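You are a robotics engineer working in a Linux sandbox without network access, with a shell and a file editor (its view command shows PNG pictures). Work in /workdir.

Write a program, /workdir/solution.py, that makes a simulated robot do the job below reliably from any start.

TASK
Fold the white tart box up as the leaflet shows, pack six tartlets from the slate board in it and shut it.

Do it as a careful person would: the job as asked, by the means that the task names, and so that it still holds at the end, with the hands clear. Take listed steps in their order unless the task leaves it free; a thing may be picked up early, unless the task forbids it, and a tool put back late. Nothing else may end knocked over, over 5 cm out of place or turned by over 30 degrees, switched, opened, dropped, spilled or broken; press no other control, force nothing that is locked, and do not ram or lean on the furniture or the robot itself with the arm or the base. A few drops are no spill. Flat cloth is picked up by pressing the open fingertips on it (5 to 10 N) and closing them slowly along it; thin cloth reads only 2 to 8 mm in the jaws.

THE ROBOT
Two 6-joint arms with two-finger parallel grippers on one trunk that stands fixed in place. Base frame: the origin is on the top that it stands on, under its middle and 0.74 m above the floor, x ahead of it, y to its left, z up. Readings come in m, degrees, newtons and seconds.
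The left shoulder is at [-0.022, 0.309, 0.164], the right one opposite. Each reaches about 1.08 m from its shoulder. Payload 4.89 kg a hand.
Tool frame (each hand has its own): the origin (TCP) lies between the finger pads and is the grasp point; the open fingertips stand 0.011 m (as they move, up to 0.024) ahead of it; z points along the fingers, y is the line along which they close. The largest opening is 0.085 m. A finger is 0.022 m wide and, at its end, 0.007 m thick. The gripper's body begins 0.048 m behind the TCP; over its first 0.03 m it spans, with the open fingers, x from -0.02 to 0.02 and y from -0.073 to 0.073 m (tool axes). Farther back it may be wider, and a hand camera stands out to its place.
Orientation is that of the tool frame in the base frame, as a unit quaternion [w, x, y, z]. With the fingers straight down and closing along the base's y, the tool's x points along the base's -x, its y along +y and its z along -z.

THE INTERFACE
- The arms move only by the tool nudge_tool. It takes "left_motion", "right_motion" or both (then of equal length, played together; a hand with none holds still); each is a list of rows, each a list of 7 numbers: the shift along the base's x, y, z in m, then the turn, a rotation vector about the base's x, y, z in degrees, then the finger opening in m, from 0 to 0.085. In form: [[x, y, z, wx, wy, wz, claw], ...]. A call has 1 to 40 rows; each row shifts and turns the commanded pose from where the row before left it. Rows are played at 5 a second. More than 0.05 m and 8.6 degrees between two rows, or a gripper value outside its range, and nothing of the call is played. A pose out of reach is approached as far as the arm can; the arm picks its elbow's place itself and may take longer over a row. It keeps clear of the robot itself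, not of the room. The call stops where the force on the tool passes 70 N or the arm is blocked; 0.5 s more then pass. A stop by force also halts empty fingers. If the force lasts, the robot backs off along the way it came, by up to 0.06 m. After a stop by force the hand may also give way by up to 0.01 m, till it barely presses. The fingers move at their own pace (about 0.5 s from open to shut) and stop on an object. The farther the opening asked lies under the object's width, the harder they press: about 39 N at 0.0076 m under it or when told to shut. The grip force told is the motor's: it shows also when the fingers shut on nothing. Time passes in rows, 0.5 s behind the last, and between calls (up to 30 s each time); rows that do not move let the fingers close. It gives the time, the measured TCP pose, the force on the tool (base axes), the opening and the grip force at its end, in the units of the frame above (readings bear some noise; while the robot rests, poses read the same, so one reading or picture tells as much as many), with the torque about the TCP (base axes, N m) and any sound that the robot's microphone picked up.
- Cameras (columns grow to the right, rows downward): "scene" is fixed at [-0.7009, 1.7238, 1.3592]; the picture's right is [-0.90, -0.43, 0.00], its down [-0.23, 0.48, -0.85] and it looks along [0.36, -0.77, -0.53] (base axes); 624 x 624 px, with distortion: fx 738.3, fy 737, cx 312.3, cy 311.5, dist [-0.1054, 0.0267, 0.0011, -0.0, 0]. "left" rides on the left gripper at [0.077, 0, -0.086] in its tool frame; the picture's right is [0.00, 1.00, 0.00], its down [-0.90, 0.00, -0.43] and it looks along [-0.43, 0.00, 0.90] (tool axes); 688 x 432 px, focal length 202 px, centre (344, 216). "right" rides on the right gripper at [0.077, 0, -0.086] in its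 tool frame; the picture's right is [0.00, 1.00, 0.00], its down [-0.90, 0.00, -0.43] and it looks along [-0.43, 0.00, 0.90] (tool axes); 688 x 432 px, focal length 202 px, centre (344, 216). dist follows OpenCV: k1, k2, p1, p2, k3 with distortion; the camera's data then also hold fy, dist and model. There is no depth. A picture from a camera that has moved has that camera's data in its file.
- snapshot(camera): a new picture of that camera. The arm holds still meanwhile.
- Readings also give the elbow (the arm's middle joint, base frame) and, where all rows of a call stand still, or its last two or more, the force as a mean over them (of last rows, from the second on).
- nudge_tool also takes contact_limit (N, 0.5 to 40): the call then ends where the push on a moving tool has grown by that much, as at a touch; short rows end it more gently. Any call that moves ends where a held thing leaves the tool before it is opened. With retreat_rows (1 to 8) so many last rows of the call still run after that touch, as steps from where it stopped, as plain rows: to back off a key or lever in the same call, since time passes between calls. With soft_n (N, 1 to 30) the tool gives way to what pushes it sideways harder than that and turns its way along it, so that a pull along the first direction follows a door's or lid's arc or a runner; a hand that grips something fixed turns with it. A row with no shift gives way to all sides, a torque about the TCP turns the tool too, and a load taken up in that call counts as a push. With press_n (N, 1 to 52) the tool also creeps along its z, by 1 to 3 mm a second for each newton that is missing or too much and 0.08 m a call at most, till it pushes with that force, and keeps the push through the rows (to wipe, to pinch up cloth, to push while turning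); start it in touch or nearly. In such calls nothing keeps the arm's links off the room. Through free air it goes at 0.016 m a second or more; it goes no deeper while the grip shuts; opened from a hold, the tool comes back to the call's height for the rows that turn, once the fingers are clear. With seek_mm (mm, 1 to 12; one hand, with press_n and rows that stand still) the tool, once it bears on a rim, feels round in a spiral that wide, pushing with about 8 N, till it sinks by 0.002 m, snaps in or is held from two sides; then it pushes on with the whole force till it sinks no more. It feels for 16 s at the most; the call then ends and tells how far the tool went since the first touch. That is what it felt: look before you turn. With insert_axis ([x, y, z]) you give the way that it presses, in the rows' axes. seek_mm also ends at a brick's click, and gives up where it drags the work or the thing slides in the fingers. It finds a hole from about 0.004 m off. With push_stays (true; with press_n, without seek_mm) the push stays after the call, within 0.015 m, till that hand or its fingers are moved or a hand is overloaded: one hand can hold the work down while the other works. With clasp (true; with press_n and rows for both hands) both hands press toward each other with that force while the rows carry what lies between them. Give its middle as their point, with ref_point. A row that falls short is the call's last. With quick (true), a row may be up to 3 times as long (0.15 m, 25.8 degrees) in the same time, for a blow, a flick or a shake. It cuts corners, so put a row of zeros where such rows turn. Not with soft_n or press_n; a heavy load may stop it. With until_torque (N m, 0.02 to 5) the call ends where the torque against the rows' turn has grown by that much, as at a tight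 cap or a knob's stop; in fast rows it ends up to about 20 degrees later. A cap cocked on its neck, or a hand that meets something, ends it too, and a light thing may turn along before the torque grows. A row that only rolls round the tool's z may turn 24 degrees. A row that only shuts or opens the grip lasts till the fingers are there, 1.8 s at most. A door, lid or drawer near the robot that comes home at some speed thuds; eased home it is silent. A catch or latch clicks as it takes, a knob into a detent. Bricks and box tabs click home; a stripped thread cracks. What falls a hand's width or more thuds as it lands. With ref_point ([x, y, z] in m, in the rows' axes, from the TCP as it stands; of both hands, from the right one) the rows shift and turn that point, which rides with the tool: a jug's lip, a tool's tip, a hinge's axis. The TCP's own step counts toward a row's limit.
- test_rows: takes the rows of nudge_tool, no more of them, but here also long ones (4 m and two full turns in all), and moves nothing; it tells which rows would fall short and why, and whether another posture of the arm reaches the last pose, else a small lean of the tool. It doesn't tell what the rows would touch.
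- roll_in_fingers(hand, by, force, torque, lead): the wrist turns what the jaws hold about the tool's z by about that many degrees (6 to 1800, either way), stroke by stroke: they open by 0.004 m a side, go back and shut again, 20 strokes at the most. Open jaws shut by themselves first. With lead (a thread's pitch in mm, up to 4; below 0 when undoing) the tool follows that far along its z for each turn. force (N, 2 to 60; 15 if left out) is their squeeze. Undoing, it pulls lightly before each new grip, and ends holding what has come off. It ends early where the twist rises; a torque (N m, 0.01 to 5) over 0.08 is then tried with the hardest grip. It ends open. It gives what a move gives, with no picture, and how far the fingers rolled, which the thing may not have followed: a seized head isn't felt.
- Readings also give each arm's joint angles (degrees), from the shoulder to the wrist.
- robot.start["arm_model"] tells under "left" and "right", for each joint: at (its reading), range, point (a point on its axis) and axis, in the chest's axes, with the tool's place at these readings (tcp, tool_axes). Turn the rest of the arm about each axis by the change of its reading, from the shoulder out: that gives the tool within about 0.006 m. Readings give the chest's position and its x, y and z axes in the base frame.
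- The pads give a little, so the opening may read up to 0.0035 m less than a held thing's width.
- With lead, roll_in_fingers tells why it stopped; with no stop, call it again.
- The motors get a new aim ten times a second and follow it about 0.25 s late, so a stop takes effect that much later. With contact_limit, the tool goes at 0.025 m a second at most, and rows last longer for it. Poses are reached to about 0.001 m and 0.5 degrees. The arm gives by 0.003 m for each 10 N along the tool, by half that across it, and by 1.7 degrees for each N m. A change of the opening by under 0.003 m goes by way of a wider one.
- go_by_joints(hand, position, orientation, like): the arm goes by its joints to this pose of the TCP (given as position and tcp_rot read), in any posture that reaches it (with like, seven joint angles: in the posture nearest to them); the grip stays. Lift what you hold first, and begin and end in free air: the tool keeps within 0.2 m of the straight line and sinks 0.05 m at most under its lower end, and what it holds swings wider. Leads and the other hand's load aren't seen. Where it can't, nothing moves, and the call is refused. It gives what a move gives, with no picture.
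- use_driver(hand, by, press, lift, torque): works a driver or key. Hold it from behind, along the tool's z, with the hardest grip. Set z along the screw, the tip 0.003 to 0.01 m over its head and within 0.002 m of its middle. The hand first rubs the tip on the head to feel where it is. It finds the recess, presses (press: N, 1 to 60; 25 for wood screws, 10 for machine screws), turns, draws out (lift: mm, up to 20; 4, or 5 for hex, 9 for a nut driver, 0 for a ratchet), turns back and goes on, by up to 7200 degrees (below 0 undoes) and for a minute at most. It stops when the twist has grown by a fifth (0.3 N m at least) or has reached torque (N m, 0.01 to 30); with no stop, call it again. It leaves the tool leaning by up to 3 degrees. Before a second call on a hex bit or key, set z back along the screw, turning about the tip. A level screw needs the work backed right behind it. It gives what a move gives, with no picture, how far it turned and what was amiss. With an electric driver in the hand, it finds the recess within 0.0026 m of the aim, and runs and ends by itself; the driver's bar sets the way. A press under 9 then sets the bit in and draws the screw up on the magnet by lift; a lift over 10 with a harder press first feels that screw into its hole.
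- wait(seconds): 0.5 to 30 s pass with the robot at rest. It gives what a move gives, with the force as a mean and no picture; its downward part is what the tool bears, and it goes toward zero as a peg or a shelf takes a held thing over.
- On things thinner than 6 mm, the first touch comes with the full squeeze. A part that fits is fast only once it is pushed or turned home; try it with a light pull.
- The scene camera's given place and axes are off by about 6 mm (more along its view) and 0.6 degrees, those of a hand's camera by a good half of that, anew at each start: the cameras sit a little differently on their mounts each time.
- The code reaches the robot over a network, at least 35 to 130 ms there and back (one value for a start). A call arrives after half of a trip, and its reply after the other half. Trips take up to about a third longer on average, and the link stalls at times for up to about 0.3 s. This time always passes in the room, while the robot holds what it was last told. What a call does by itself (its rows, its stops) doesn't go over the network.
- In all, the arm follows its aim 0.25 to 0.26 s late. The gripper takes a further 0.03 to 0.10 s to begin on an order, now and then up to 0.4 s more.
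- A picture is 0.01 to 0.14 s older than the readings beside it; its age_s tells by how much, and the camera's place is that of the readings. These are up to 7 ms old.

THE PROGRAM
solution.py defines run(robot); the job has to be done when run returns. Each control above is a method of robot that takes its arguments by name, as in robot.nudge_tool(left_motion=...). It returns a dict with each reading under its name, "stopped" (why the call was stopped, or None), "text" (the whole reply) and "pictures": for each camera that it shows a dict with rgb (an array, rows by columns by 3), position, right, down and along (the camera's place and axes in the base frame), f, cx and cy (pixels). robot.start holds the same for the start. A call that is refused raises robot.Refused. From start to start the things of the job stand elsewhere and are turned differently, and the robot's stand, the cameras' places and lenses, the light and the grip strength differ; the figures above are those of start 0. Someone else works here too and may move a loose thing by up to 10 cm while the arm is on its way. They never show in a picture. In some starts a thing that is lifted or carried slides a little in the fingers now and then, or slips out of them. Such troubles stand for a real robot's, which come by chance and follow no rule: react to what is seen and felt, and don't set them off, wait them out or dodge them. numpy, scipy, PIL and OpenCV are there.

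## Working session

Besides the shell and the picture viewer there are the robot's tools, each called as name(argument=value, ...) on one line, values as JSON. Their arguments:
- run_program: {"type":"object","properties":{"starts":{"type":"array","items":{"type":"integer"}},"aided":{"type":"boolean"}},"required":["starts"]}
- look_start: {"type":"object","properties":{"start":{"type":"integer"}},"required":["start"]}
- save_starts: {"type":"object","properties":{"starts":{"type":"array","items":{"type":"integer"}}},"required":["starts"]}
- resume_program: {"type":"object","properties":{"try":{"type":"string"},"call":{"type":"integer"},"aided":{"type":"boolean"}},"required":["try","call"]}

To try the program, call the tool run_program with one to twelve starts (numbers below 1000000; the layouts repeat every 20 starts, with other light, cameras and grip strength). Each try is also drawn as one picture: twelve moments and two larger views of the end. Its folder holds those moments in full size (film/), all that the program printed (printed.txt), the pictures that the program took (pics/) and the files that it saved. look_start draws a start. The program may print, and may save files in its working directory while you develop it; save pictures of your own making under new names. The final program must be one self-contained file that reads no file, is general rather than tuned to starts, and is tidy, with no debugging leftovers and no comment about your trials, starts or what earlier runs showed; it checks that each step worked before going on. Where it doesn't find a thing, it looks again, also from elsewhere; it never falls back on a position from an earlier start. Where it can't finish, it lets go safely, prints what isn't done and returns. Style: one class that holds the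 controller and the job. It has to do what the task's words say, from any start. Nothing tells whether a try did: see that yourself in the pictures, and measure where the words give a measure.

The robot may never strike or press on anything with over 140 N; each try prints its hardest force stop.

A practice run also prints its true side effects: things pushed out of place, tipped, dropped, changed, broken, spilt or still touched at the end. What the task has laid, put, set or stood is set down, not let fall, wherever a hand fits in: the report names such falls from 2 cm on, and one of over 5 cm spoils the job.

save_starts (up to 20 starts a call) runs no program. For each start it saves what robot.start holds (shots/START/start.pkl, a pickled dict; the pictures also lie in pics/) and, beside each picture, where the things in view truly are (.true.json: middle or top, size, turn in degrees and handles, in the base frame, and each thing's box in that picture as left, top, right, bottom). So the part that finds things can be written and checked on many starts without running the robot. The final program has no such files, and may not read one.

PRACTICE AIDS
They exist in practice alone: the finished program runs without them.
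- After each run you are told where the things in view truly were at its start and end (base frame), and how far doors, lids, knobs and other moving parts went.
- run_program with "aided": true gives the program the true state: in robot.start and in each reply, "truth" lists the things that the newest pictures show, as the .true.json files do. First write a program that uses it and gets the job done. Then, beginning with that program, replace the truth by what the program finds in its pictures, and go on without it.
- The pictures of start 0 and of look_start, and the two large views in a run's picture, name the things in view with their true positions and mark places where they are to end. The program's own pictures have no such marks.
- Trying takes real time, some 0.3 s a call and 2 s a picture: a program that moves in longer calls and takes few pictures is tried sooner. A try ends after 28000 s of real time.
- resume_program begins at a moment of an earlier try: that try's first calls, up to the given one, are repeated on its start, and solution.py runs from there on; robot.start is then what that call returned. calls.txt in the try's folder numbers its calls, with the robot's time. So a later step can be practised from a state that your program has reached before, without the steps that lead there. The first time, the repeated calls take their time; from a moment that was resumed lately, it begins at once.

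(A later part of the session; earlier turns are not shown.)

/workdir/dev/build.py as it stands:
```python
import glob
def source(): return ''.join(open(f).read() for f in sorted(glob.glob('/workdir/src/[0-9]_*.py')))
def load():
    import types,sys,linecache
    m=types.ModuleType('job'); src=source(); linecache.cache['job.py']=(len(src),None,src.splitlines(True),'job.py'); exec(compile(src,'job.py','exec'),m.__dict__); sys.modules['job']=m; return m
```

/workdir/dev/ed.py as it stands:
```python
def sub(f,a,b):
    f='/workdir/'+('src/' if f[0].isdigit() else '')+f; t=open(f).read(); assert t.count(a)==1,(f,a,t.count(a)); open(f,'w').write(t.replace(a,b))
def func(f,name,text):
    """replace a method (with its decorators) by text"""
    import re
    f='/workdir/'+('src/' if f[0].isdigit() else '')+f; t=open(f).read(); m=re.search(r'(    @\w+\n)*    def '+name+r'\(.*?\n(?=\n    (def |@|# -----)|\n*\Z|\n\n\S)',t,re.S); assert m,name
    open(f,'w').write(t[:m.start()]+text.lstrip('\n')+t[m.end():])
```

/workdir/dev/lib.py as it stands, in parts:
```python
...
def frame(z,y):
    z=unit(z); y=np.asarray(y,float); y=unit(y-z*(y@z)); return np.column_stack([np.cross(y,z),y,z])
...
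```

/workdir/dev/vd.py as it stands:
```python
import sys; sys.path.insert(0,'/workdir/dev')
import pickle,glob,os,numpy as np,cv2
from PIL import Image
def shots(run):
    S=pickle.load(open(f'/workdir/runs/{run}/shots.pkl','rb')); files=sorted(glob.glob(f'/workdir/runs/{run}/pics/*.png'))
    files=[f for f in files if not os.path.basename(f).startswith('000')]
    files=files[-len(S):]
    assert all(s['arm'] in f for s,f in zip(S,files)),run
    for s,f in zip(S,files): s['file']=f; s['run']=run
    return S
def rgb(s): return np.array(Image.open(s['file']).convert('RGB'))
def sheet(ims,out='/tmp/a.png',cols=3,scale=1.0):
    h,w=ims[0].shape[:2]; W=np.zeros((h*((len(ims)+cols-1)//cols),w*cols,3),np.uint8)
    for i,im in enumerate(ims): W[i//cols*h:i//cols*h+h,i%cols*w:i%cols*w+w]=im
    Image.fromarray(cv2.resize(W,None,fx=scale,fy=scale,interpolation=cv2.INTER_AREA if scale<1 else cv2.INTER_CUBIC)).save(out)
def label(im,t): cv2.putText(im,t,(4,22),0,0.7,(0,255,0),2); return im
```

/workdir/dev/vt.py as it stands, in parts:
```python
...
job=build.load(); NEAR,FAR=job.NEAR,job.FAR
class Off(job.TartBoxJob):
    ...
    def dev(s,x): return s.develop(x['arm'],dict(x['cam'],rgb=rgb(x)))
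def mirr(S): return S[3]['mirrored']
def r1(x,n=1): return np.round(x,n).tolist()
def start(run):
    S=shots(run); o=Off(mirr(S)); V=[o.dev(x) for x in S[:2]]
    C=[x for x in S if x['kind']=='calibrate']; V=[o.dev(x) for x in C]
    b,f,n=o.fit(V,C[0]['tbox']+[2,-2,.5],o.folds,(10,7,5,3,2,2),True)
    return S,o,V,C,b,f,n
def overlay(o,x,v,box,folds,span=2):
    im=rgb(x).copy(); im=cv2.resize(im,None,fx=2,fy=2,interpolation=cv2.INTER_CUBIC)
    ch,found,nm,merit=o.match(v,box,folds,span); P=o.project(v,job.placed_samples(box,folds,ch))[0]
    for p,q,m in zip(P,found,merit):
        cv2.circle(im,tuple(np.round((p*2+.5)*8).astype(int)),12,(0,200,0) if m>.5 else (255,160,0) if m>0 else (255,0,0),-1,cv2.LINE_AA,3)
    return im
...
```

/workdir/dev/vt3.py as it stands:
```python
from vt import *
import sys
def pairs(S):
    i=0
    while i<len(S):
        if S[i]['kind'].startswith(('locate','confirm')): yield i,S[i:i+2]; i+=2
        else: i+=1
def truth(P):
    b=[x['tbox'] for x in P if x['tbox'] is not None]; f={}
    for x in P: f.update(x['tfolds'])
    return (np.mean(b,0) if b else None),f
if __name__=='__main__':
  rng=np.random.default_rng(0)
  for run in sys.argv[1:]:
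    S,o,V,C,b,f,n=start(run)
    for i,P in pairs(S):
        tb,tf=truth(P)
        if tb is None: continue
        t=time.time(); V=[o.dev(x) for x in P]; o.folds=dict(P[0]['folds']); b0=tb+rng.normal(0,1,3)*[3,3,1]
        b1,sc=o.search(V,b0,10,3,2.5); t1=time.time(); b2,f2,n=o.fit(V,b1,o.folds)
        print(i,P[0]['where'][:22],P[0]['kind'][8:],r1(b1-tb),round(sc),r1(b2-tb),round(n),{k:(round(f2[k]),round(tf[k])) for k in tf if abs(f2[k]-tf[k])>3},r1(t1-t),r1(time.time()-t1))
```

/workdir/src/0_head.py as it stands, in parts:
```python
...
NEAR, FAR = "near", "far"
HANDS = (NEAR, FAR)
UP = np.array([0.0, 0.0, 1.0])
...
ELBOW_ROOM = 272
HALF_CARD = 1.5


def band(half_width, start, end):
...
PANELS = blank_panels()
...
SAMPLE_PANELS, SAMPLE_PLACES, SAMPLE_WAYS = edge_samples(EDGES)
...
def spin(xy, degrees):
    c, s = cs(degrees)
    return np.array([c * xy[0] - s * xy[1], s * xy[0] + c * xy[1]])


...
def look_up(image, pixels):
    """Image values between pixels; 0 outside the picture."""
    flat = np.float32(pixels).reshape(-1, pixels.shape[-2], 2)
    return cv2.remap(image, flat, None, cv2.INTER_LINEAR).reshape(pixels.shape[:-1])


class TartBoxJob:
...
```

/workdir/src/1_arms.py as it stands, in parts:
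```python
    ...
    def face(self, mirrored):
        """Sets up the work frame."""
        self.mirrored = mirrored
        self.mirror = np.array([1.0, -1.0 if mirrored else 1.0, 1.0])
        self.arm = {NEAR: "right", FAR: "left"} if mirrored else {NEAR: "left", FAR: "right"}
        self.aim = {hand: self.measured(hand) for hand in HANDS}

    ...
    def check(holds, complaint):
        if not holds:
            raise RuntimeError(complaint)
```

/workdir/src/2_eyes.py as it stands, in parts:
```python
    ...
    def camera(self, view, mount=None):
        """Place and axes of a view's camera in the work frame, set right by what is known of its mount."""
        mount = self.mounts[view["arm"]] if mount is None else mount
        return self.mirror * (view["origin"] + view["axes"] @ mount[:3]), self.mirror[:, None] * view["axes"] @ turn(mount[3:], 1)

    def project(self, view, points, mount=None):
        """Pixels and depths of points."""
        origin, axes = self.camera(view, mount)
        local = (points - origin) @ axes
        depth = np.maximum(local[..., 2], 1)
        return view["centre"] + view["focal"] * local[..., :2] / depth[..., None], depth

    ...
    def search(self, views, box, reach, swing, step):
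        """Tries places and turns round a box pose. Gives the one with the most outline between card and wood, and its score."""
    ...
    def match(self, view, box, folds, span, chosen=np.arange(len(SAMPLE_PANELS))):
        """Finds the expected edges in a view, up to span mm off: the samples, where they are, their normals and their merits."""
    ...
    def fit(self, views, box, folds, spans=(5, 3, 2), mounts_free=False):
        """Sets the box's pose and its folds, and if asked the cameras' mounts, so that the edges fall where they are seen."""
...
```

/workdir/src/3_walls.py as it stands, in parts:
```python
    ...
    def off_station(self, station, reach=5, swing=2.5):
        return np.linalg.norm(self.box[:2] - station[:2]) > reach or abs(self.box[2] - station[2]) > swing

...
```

```bash
cd /workdir/dev; cat > vt4.py <<'EOF'
from vt3 import *
S,o,V,C,b,f,n=start('058_start1'); S=shots('069_start1'); ims=[]; rng=np.random.default_rng(0)
for i,P in pairs(S):
    tb,tf=truth(P)
    if tb is None: continue
    V=[o.dev(x) for x in P]; o.folds=dict(P[0]['folds']); b0=tb+rng.normal(0,1,3)*[2,2,.7]
    b1,sc=o.search(V,b0,10,3,2.5); b2,f2,n=o.fit(V,b1,o.folds)
    print(i,P[0]['where'][:22],P[0]['kind'][8:],r1(b1-tb),round(sc),r1(b2-tb),round(n),{k:(round(f2[k]),round(tf[k])) for k in tf if abs(f2[k]-tf[k])>4})
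    if i in map(int,sys.argv[1:]): ims+=[label(overlay(o,x,v,b2,f2),str(i)) for x,v in zip(P,V)]
if ims: sheet(ims,cols=2,scale=.6)
EOF
python vt4.py 8 12 42; for r in 058_start5 058_start9 058_start19 055_start3 055_start7 055_start14; do python vt3.py $r | python -c "
import sys,re,numpy as np
E=[eval(re.findall(r'\[.*?\]',l)[1]) for l in sys.stdin]; E=np.array(E); print('$r',len(E),np.round(E.mean(0),1),np.round(E.std(0),1),np.abs(E).max(0),np.abs(E).argmax(0))"; done
```

```text
0 slide<fold_front:323  [0.3, -0.3, 0.4] 52 [0.7, -0.6, 0.0] 151 {}
2 slide<fold_front:334  [0.2, -1.1, 0.3] 70 [0.0, -0.3, -0.0] 188 {}
4 crease_front<fold_fron  [0.1, -0.6, 0.3] 52 [-0.3, 0.2, 0.1] 113 {}
6 lift_front<fold_front:  [-0.0, 1.3, 0.0] 22 [-0.3, 1.0, 0.2] 103 {'inner': (0, 56), 'top': (0, 5)}
8 roll_front<fold_front:  [0.3, 4.6, -0.0] 14 [0.1, 1.3, 0.2] 77 {'inner': (0, 46), 'front': (0, 33)}
10 fold_front:519 front [1.0, -1.1, -0.2] 123 [0.0, 0.4, 0.1] 243 {'right back ear': (89, 85)}
12 take_wall<raise_lid:53  [0.8, -0.4, -0.1] 84 [-0.2, 0.2, 0.1] 310 {'right back ear': (90, 85)}
14 pack:707  [0.2, -1.3, 0.2] 42 [0.3, -2.2, 0.3] 103 {'top': (90, 83), 'inner': (90, 96)}
18 pack:707  [-0.7, 0.2, 0.3] 42 [-0.3, -0.2, -0.0] 103 {'top': (90, 83), 'inner': (90, 96)}
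22 pack:707  [0.7, -0.9, 0.2] 42 [0.0, -1.7, 0.1] 100 {'top': (90, 83), 'inner': (90, 96)}
26 pack:707  [0.5, -0.4, -0.1] 50 [0.1, -1.7, 0.2] 100 {'top': (90, 83), 'inner': (90, 96)}
30 pack:707  [1.1, 0.4, 0.2] 46 [-0.2, -0.6, 0.1] 99 {'top': (90, 83), 'inner': (90, 96)}
34 pack:707  [1.2, -0.3, 0.5] 48 [0.3, -1.4, 0.1] 102 {'top': (90, 83), 'inner': (90, 96)}
38 take_wall<shut:532  [3.0, -2.5, -0.6] 37 [-0.2, 0.2, 0.1] 173 {'top': (90, 83), 'inner': (90, 96)}
40 shut:738  [2.7, -3.4, 0.2] 65 [-0.8, -0.6, 0.1] 189 {'top': (90, 81), 'inner': (90, 98)}
42 shut:749  [1.9, 2.9, 0.5] 27 [1.1, 1.6, 0.3] 60 {'top': (90, 81), 'inner': (90, 98)}
44 shut:760 lid [-1.4, 2.6, 1.1] 82 [0.9, 0.8, 0.1] 347 {'top': (90, 81), 'inner': (90, 98)}
058_start5 29 [-0.1  0.1 -0.1] [0.6 0.8 0.2] [2.2 3.3 1.1] [28 10 28]
058_start9 29 [-0.5  1.  -0.2] [0.6 0.9 0.2] [2.1 4.1 0.5] [10 28  6]
058_start19 28 [0.2 0.8 0.2] [0.5 1.  0.1] [1.3 5.4 0.4] [ 3 27  1]
055_start3 9 [ 0.4  0.1 -0. ] [0.1 0.2 0.1] [0.6 0.4 0.3] [6 1 3]
055_start7 20 [ 0.5 -0.8  0. ] [0.4 0.3 0.1] [1.4 1.3 0.1] [4 3 2]
055_start14 25 [ 0.6 -0.8 -0.3] [0.4 0.7 0.2] [1.2 3.6 0.6] [ 9 24 19]
```

View /tmp/a.png

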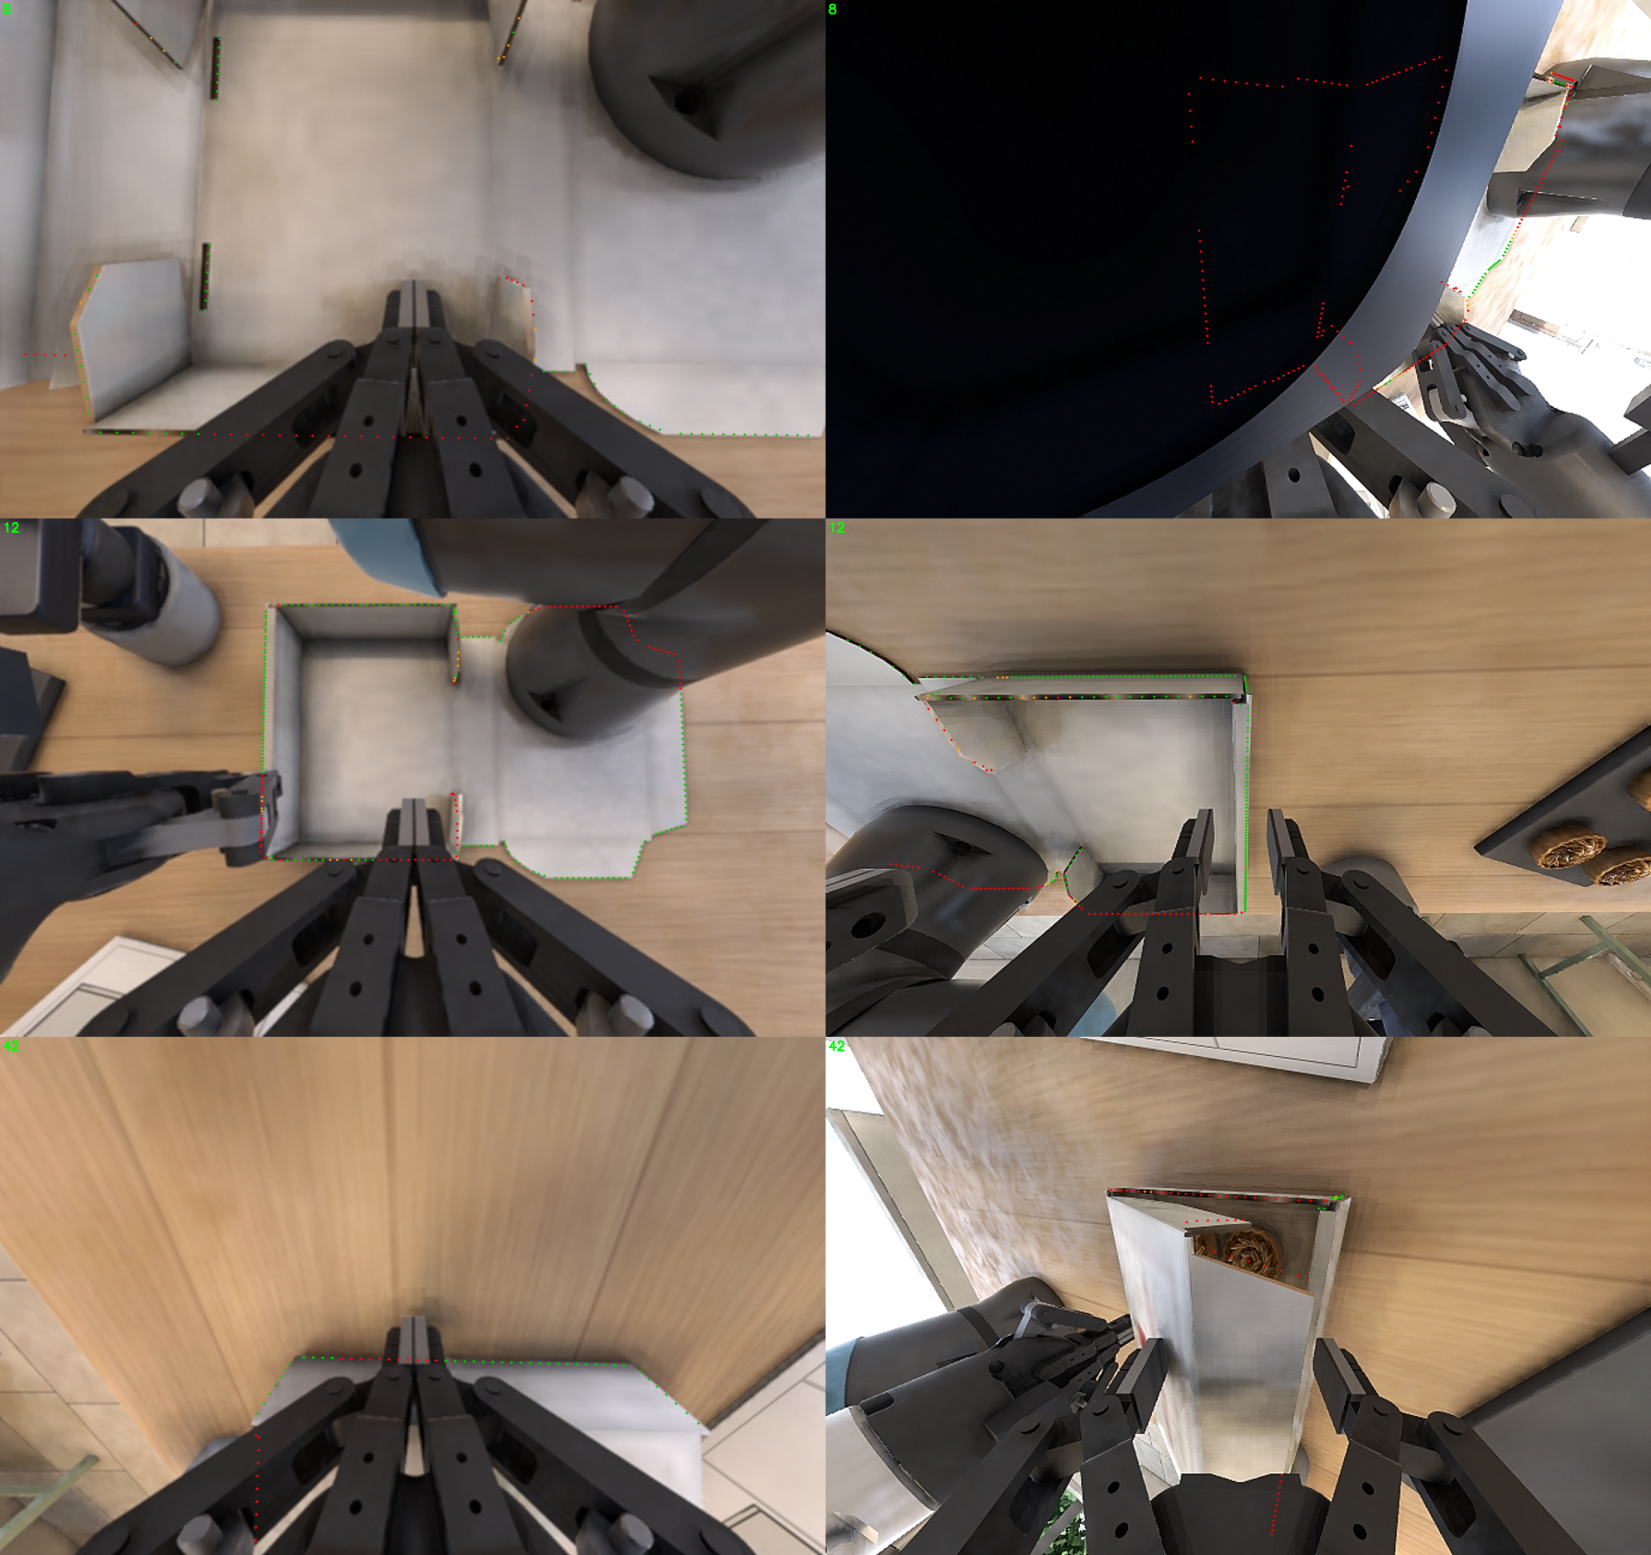

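```bash
cd /workdir/dev; cat > vt5.py <<'EOF'
from vt import *
ims=[]
for run,run2,idx in(('058_start1','069_start1',(16,17,29)),('058_start9',None,(0,9)),('058_start19',None,(9,))):
    S,o,V,C,b,f,n=start(run)
    if run2: S=shots(run2)
    for i in idx:
        x=S[i]; v=o.dev(x); w=np.clip(v['warmth']/1.3*255,0,255).astype(np.uint8); ims+=[label(rgb(x).copy(),x['kind']),cv2.applyColorMap(w,cv2.COLORMAP_JET)[...,::-1]*(v['red']>35)[...,None]]
sheet(ims,cols=4,scale=.65)
EOF
python vt5.py
```

```text
(no output)
```

View /tmp/a.png

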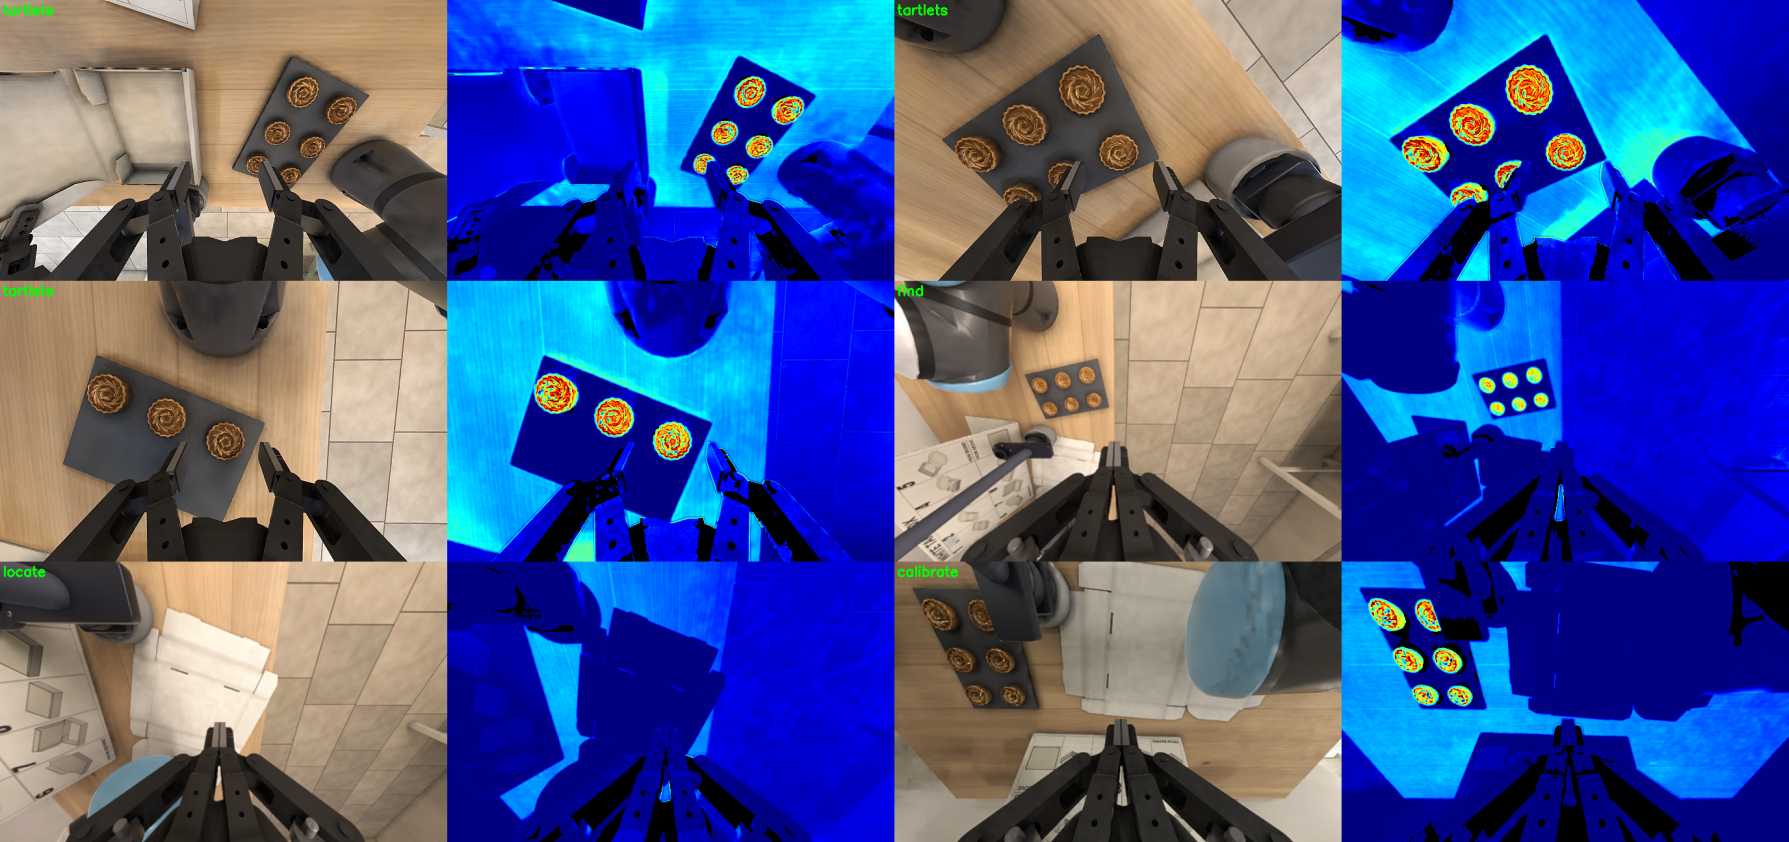

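```bash
cd /workdir/dev; cat >> ../src/2_eyes.py <<'EOF'

    def trace(self, views, box, reach=10):
        """The box's pose and folds as found near a guess, and how many points of its edges bear that out."""
        return self.fit(views, self.search(views, box, reach, reach / 3, max(reach / 6, 2.5))[0], self.folds)

    def spot(self, views, reach=10):
        """Like trace, but takes a pose farther off if that fits far better."""
        near = self.trace(views, self.box, reach)
        guess = self.search(views, self.box, 112, 32, 8)[0]
        far = self.trace(views, guess, 14) if self.off_station(guess, reach + 4, 6) else near
        return far if far[2] > 1.5 * near[2] + 25 else near

    def look(self):
        return [self.view(hand) for hand in HANDS]

    def locate(self, reach=10, views=None):
        box, folds, support = self.spot(views or self.look(), reach)
        self.check(support > 30, "the box is not to be seen")
        moved = self.off_station(box, reach + 15, reach / 3 + 8)
        self.box = box
        self.check(not moved, "the box has been moved")
        return folds

    def gauge(self, views, name, angles):
        """Of some angles of a fold, the one that fits best, and how much more so than the worst."""
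        moving = [name]
        for other, (parent, *_) in PANELS.items():
            moving += [other] * (parent in moving)
        chosen = np.flatnonzero(np.isin(SAMPLE_PANELS, [list(PANELS).index(part) for part in moving]))
        merits = [sum(self.match(view, self.box, {**self.folds, name: angle}, 2, chosen)[3].sum() for view in views)
                  for angle in angles]
        return angles[np.argmax(merits)], np.array(merits)

    def find_blank(self, views):
        """Finds the flat blank on either side of the mast and sets up the work frame. Tells whether it did."""
        found = []
        for mirrored in (False, True):
            self.face(mirrored)
            box, _, support = self.trace(views, self.search(views, np.array([130.0, 180, 0]), 120, 48, 8)[0], 16)
            found.append((support, mirrored, box))
        support, mirrored, self.box = max(found, key=lambda candidate: candidate[0])
        self.face(mirrored)
        return support > 90

    def find_tartlets(self):
        """The tartlets that the far hand sees: the place of each, and the height of what it stands on."""
        view = self.view(FAR)
        plane = np.stack(np.meshgrid(np.arange(-120.0, 440), np.arange(-480.0, 240), SLATE_TOP + 12), -1)[:, :, 0]
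        pixels = self.project(view, plane)[0]
        warmth, red = look_up(view["warmth"], pixels), look_up(view["red"], pixels)
        pastry = np.float32(np.clip((cv2.blur(warmth, (3, 3)) - 0.42) / 0.2, 0, 1) * (red > 30))
        radius = np.hypot(*np.mgrid[-33:34, -33:34])
        disc, ring = (part / part.sum() for part in (radius < 24, (radius > 25) & (radius < 33)))
        score = cv2.filter2D(pastry, -1, disc - ring)
        dark_round = cv2.filter2D(np.float32((warmth < 0.15) & (red < 0.6 * np.percentile(view["red"], 80))), -1, ring)
        origin, found = self.camera(view)[0], []
        while score.max() > 0.45:
            row, column = np.unravel_index(score.argmax(), score.shape)
            around = np.linalg.norm(plane - plane[row, column], axis=2) < 36
            middle = np.average(plane[around], axis=0, weights=np.maximum(score[around] - 0.85 * score.max(), 0))
            score[around] = 0
            floor = 2 * HALF_CARD if self.in_box(middle) else SLATE_TOP * (dark_round[row, column] > 0.4)
            found.append(origin + (middle - origin) * (origin[2] - floor - 12) / (origin[2] - middle[2]) - 12 * UP)
        return found

    def in_box(self, place):
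        return (abs(spin(place[:2] - self.box[:2], -self.box[2])) < (105, 80)).all()

EOF
python - <<'EOF'
from ed import *
sub('0_head.py','HALF_CARD = 1.5\n','HALF_CARD = 1.5\nSLATE_TOP = 12.0\n')
EOF
cat > vt6.py <<'EOF'
from vt3 import *
job.TartBoxJob.measured=lambda s,h:np.zeros(7)
for run in ['058_start1','058_start5','058_start9','058_start19']+['055_start%d'%k for k in(3,7,11,14)]:
    S=shots(run); o=Off(False); t=time.time(); V=[o.dev(x) for x in S[:2]]; sup=[]
    tr=o.trace
    def trace(*a): r=tr(*a); sup.append(round(r[2])); return r
    o.trace=trace
    ok=o.find_blank(V); print(run,ok,o.mirrored==mirr(S),r1(o.box-S[3]['tbox']),sup,r1(time.time()-t))
S,o,V,C,b,f,n=start('058_start1'); S=shots('069_start1')
for i,x in enumerate(S):
    if x['kind']=='tartlets':
        o.view=lambda h:o.dev(x); o.box=x['box']; t=time.time(); F=o.find_tartlets(); T=np.array(x['tarts'])
        print(i,len(T),[r1(f-T[np.linalg.norm(T[:,:2]-f[:2],axis=1).argmin()]+[0,0,9],0) for f in F],r1(time.time()-t))
EOF
python vt6.py | sed 's/\.0//g'
```

```text
058_start1 True True [-3.1, 3.4, -0.7] [142, 13] 1.9
058_start5 True True [0.1, 0.1, 0.1] [15, 255] 1.9
058_start9 True True [2, 3.9, 0.2] [11, 148] 1.9
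058_start19 True True [-0.7, -5.2, 0.2] [220, 11] 1.9
055_start3 True True [6.3, -3.1, -0.2] [161, 7] 1.9
055_start7 True True [-0.1, -3.7, 0.1] [13, 281] 1.9
055_start11 True True [-2.3, 4.1, -0.1] [182, 3] 2
055_start14 True True [3.8, -2.1, -0.1] [153, 37] 1.9
16 6 [[1, -1, 0], [0, -1, 0], [1, -1, 0], [1, -1, 0], [2, -2, 0], [2, 2, 0]] 0.1
17 6 [[1, -1, 0], [1, -1, 0], [1, -1, 0], [1, -1, 0], [-8, -4, 0]] 0.1
20 6 [[1, -1, 0], [0, -1, 0], [1, -1, 0], [-1, -1, -2], [0, -1, 0], [2, -2, 0]] 0.1
21 6 [[2, -1, 0], [1, -0, 0], [0, 0, 0], [0, -1, 0]] 0.1
24 6 [[1, -1, 0], [1, -2, 0], [1, -1, 0], [-0, 0, -2], [0, -1, -1], [1, -2, 0]] 0.1
25 6 [[1, -1, 0], [1, 0, 0], [-0, -0, 0], [1, -1, 0], [-0, 6, -2], [1, 18, -1]] 0.1
28 6 [[-0, -1, -2], [1, -1, 0], [1, -1, 0], [-0, -1, -1], [-1, 0, -2], [2, -2, 0]] 0.2
29 5 [[1, -0, 0], [0, 1, 0], [0, -0, 0], [79, -107, 8]] 0.1
32 6 [[-0, 0, -2], [-0, -1, -2], [1, -2, 0], [1, -2, 0], [-1, 1, -2], [-0, -2, -1]] 0.2
33 5 [[1, -1, 0], [0, -0, 0]] 0.1
36 6 [[-0, 0, -2], [0, 0, -1], [-0, -2, -1], [1, -2, 0], [-1, 0, -1], [-0, -2, -1]] 0.1
37 3 [[1, -0, 0]] 0.1
```

```bash
cd /workdir/dev; cat > vt7.py <<'EOF'
from vt3 import *
A=np.arange(-5,116,4.)
for run in ['058_start1','058_start9','058_start19','055_start14']:
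    S,o,V,C,b,f,n=start(run); L=list(pairs(S))
    if run=='058_start1': L=[l for l in L if l[0]<54]+list(pairs(shots('069_start1')))
    for k,(i,P) in enumerate(L):
        if P[0]['kind'].startswith('confirm'):
            name=P[0]['kind'][8:]; out=''
            for Q in (P,L[k-1][1]):
                tb,tf=truth(Q); o.folds=dict(P[0]['folds']); o.box=Q[0]['box'].copy(); V=[o.dev(x) for x in Q]; t=time.time()
                b,f,n=o.spot(V); o.box=b; a,m=o.gauge(V,name,A); e=o.folds[name]; near=abs(A-e)<9
                f2=o.fit(V,b,{**o.folds,name:a})[1]
                out+=f" | true {tf.get(name)} best {a:.0f} fit {f2[name]:.0f} m_near {m[near].max():.0f} m_else {m[~near].max():.0f} err{r1(b-tb,0)} {time.time()-t:.1f}s"
            print(name,out.replace('.0',''))
EOF
python vt7.py
```

```text
right side  | true 82.9 best 83 fit 83 m_near 62 m_else 28 err[-0, -0, 0] 0.7s | true 16.1 best 15 fit 16 m_near 7 m_else 96 err[0, -0, 0] 0.7s
left side  | true 84 best 83 fit 84 m_near 53 m_else 31 err[1, -0, 0] 0.8s | true 15 best 15 fit 14 m_near 39 m_else 80 err[1, -1, 0] 0.8s
left back ear  | true 84.4 best -5 fit -6 m_near 1 m_else 6 err[1, 1, -0] 0.8s | true -7 best -5 fit -5 m_near 2 m_else 8 err[1, 1, 0] 0.7s
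right back ear  | true 84.2 best -1 fit 0 m_near 4 m_else 13 err[0, 0, -0] 0.9s | true -1 best 55 fit 55 m_near 0 m_else 1 err[0, 0, -0] 0.9s
left front ear  | true 85.3 best 7 fit 8 m_near 7 m_else 9 err[-0, 0, 0] 0.8s | true -4.6 best -5 fit -5 m_near 1 m_else 2 err[0, 1, 0] 0.8s
right front ear  | true 87 best 91 fit 88 m_near 13 m_else 10 err[0, -0, 0] 0.8s | true -1 best 91 fit 91 m_near 4 m_else 1 err[-1, -0, 0] 0.8s
front  | true 89.3 best 91 fit 88 m_near 117 m_else 24 err[0, 0, 0] 1.1s | true 32.6 best 55 fit 55 m_near 0 m_else 1 err[-4, 4, -1] 1.2s
lid  | true 92.7 best 87 fit 91 m_near 83 m_else 61 err[1, 1, 0] 1.4s | true 61.4 best 111 fit 111 m_near 6 m_else 17 err[0, 2, 0] 1.3s
right side  | true 82.3 best 79 fit 81 m_near 39 m_else 11 err[-1, 1, -0] 0.8s | true 16.8 best 15 fit 16 m_near 9 m_else 93 err[-2, 1, -1] 0.7s
left side  | true 84.5 best 83 fit 85 m_near 49 m_else 25 err[-0, 1, -0] 0.8s | true 15.4 best 19 fit 17 m_near 13 m_else 112 err[-2, 2, -0] 0.8s
left back ear  | true 84.8 best -1 fit -2 m_near 1 m_else 6 err[-1, 1, -0] 0.8s | true -8.5 best -5 fit -5 m_near 1 m_else 9 err[-1, -1, -0] 0.8s
right back ear  | true 86.5 best -1 fit 2 m_near 5 m_else 21 err[-1, 1, -0] 1s | true -0.9 best -1 fit -2 m_near 6 m_else 11 err[-1, 1, -0] 1s
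left front ear  | true 85.2 best 7 fit 8 m_near 8 m_else 9 err[-1, -0, -0] 0.8s | true -5.9 best 115 fit 115 m_near 1 m_else 2 err[-1, 0, -0] 0.9s
right front ear  | true 89.4 best 87 fit 88 m_near 12 m_else 12 err[-1, 1, -0] 0.8s | true -0.8 best 91 fit 92 m_near 3 m_else 1 err[-2, 2, -0] 0.8s
front  | true 25.7 best 59 fit 64 m_near 16 m_else 41 err[-1, 4, 0] 1.2s | true -0 best 95 fit 95 m_near 9 m_else 5 err[1, 4, 0] 1.1s
right side  | true 82.7 best 83 fit 83 m_near 52 m_else 12 err[1, 1, 0] 0.8s | true 17.4 best 19 fit 18 m_near 2 m_else 100 err[1, 0, 0] 0.8s
left side  | true 84.2 best 83 fit 84 m_near 59 m_else 33 err[1, 1, 0] 0.8s | true 15.3 best 15 fit 15 m_near 24 m_else 84 err[0, 0, 0] 0.8s
left back ear  | true 83.5 best 7 fit 7 m_near 3 m_else 5 err[1, 2, 0] 0.8s | true -7.5 best -5 fit -5 m_near 2 m_else 6 err[0, 2, 0] 0.8s
right back ear  | true 84.3 best -1 fit 1 m_near 5 m_else 15 err[1, 1, 0] 0.9s | true -0.8 best 27 fit 27 m_near 1 m_else 1 err[-0, 1, 0] 0.8s
left front ear  | true 85.6 best 7 fit 8 m_near 8 m_else 9 err[-1, 1, 0] 0.8s | true -5.2 best -1 fit -2 m_near 2 m_else 2 err[0, 1, 0] 0.8s
right front ear  | true 87.1 best 91 fit 89 m_near 14 m_else 11 err[-0, 0, 0] 0.8s | true -0.8 best 91 fit 91 m_near 5 m_else 1 err[-1, 0, 0] 0.8s
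front  | true 28.7 best 63 fit 66 m_near 7 m_else 40 err[2, 3, 1] 1.2s | true -0 best 95 fit 96 m_near 7 m_else 4 err[3, 3, 1] 1.1s
right side  | true 74.3 best 75 fit 74 m_near 57 m_else 55 err[1, -0, -0] 0.8s | true 0.1 best -1 fit -0 m_near 9 m_else 76 err[0, 0, -0] 0.8s
left side  | true 72.4 best 75 fit 74 m_near 37 m_else 32 err[-0, -1, -0] 1s | true 0.1 best 3 fit -0 m_near 1 m_else 86 err[0, -1, -0] 1s
left back ear  | true 85.6 best 3 fit 1 m_near 9 m_else 16 err[0, -1, -0] 0.8s | true -1.3 best -5 fit -6 m_near 2 m_else 12 err[-0, -1, -0] 0.8s
right back ear  | true 86.1 best -5 fit -3 m_near 6 m_else 10 err[0, -0, -0] 0.9s | true -1.2 best -5 fit -2 m_near 4 m_else 11 err[1, -0, -0] 0.9s
left front ear  | true 85.1 best 87 fit 85 m_near 7 m_else 4 err[1, -1, -0] 0.8s | true 1.3 best 7 fit 7 m_near 0 m_else 4 err[1, -1, -0] 0.8s
right front ear  | true 89.5 best 87 fit 89 m_near 15 m_else 7 err[0, -1, -0] 0.8s | true -1.1 best -1 fit -1 m_near 8 m_else 9 err[0, -0, -1] 0.9s
front  | true 68.5 best 71 fit 66 m_near 36 m_else 58 err[1, -3, 0] 1.2s | true 0.1 best 3 fit 3 m_near 12 m_else 12 err[-1, -1, -0] 1.4s
```

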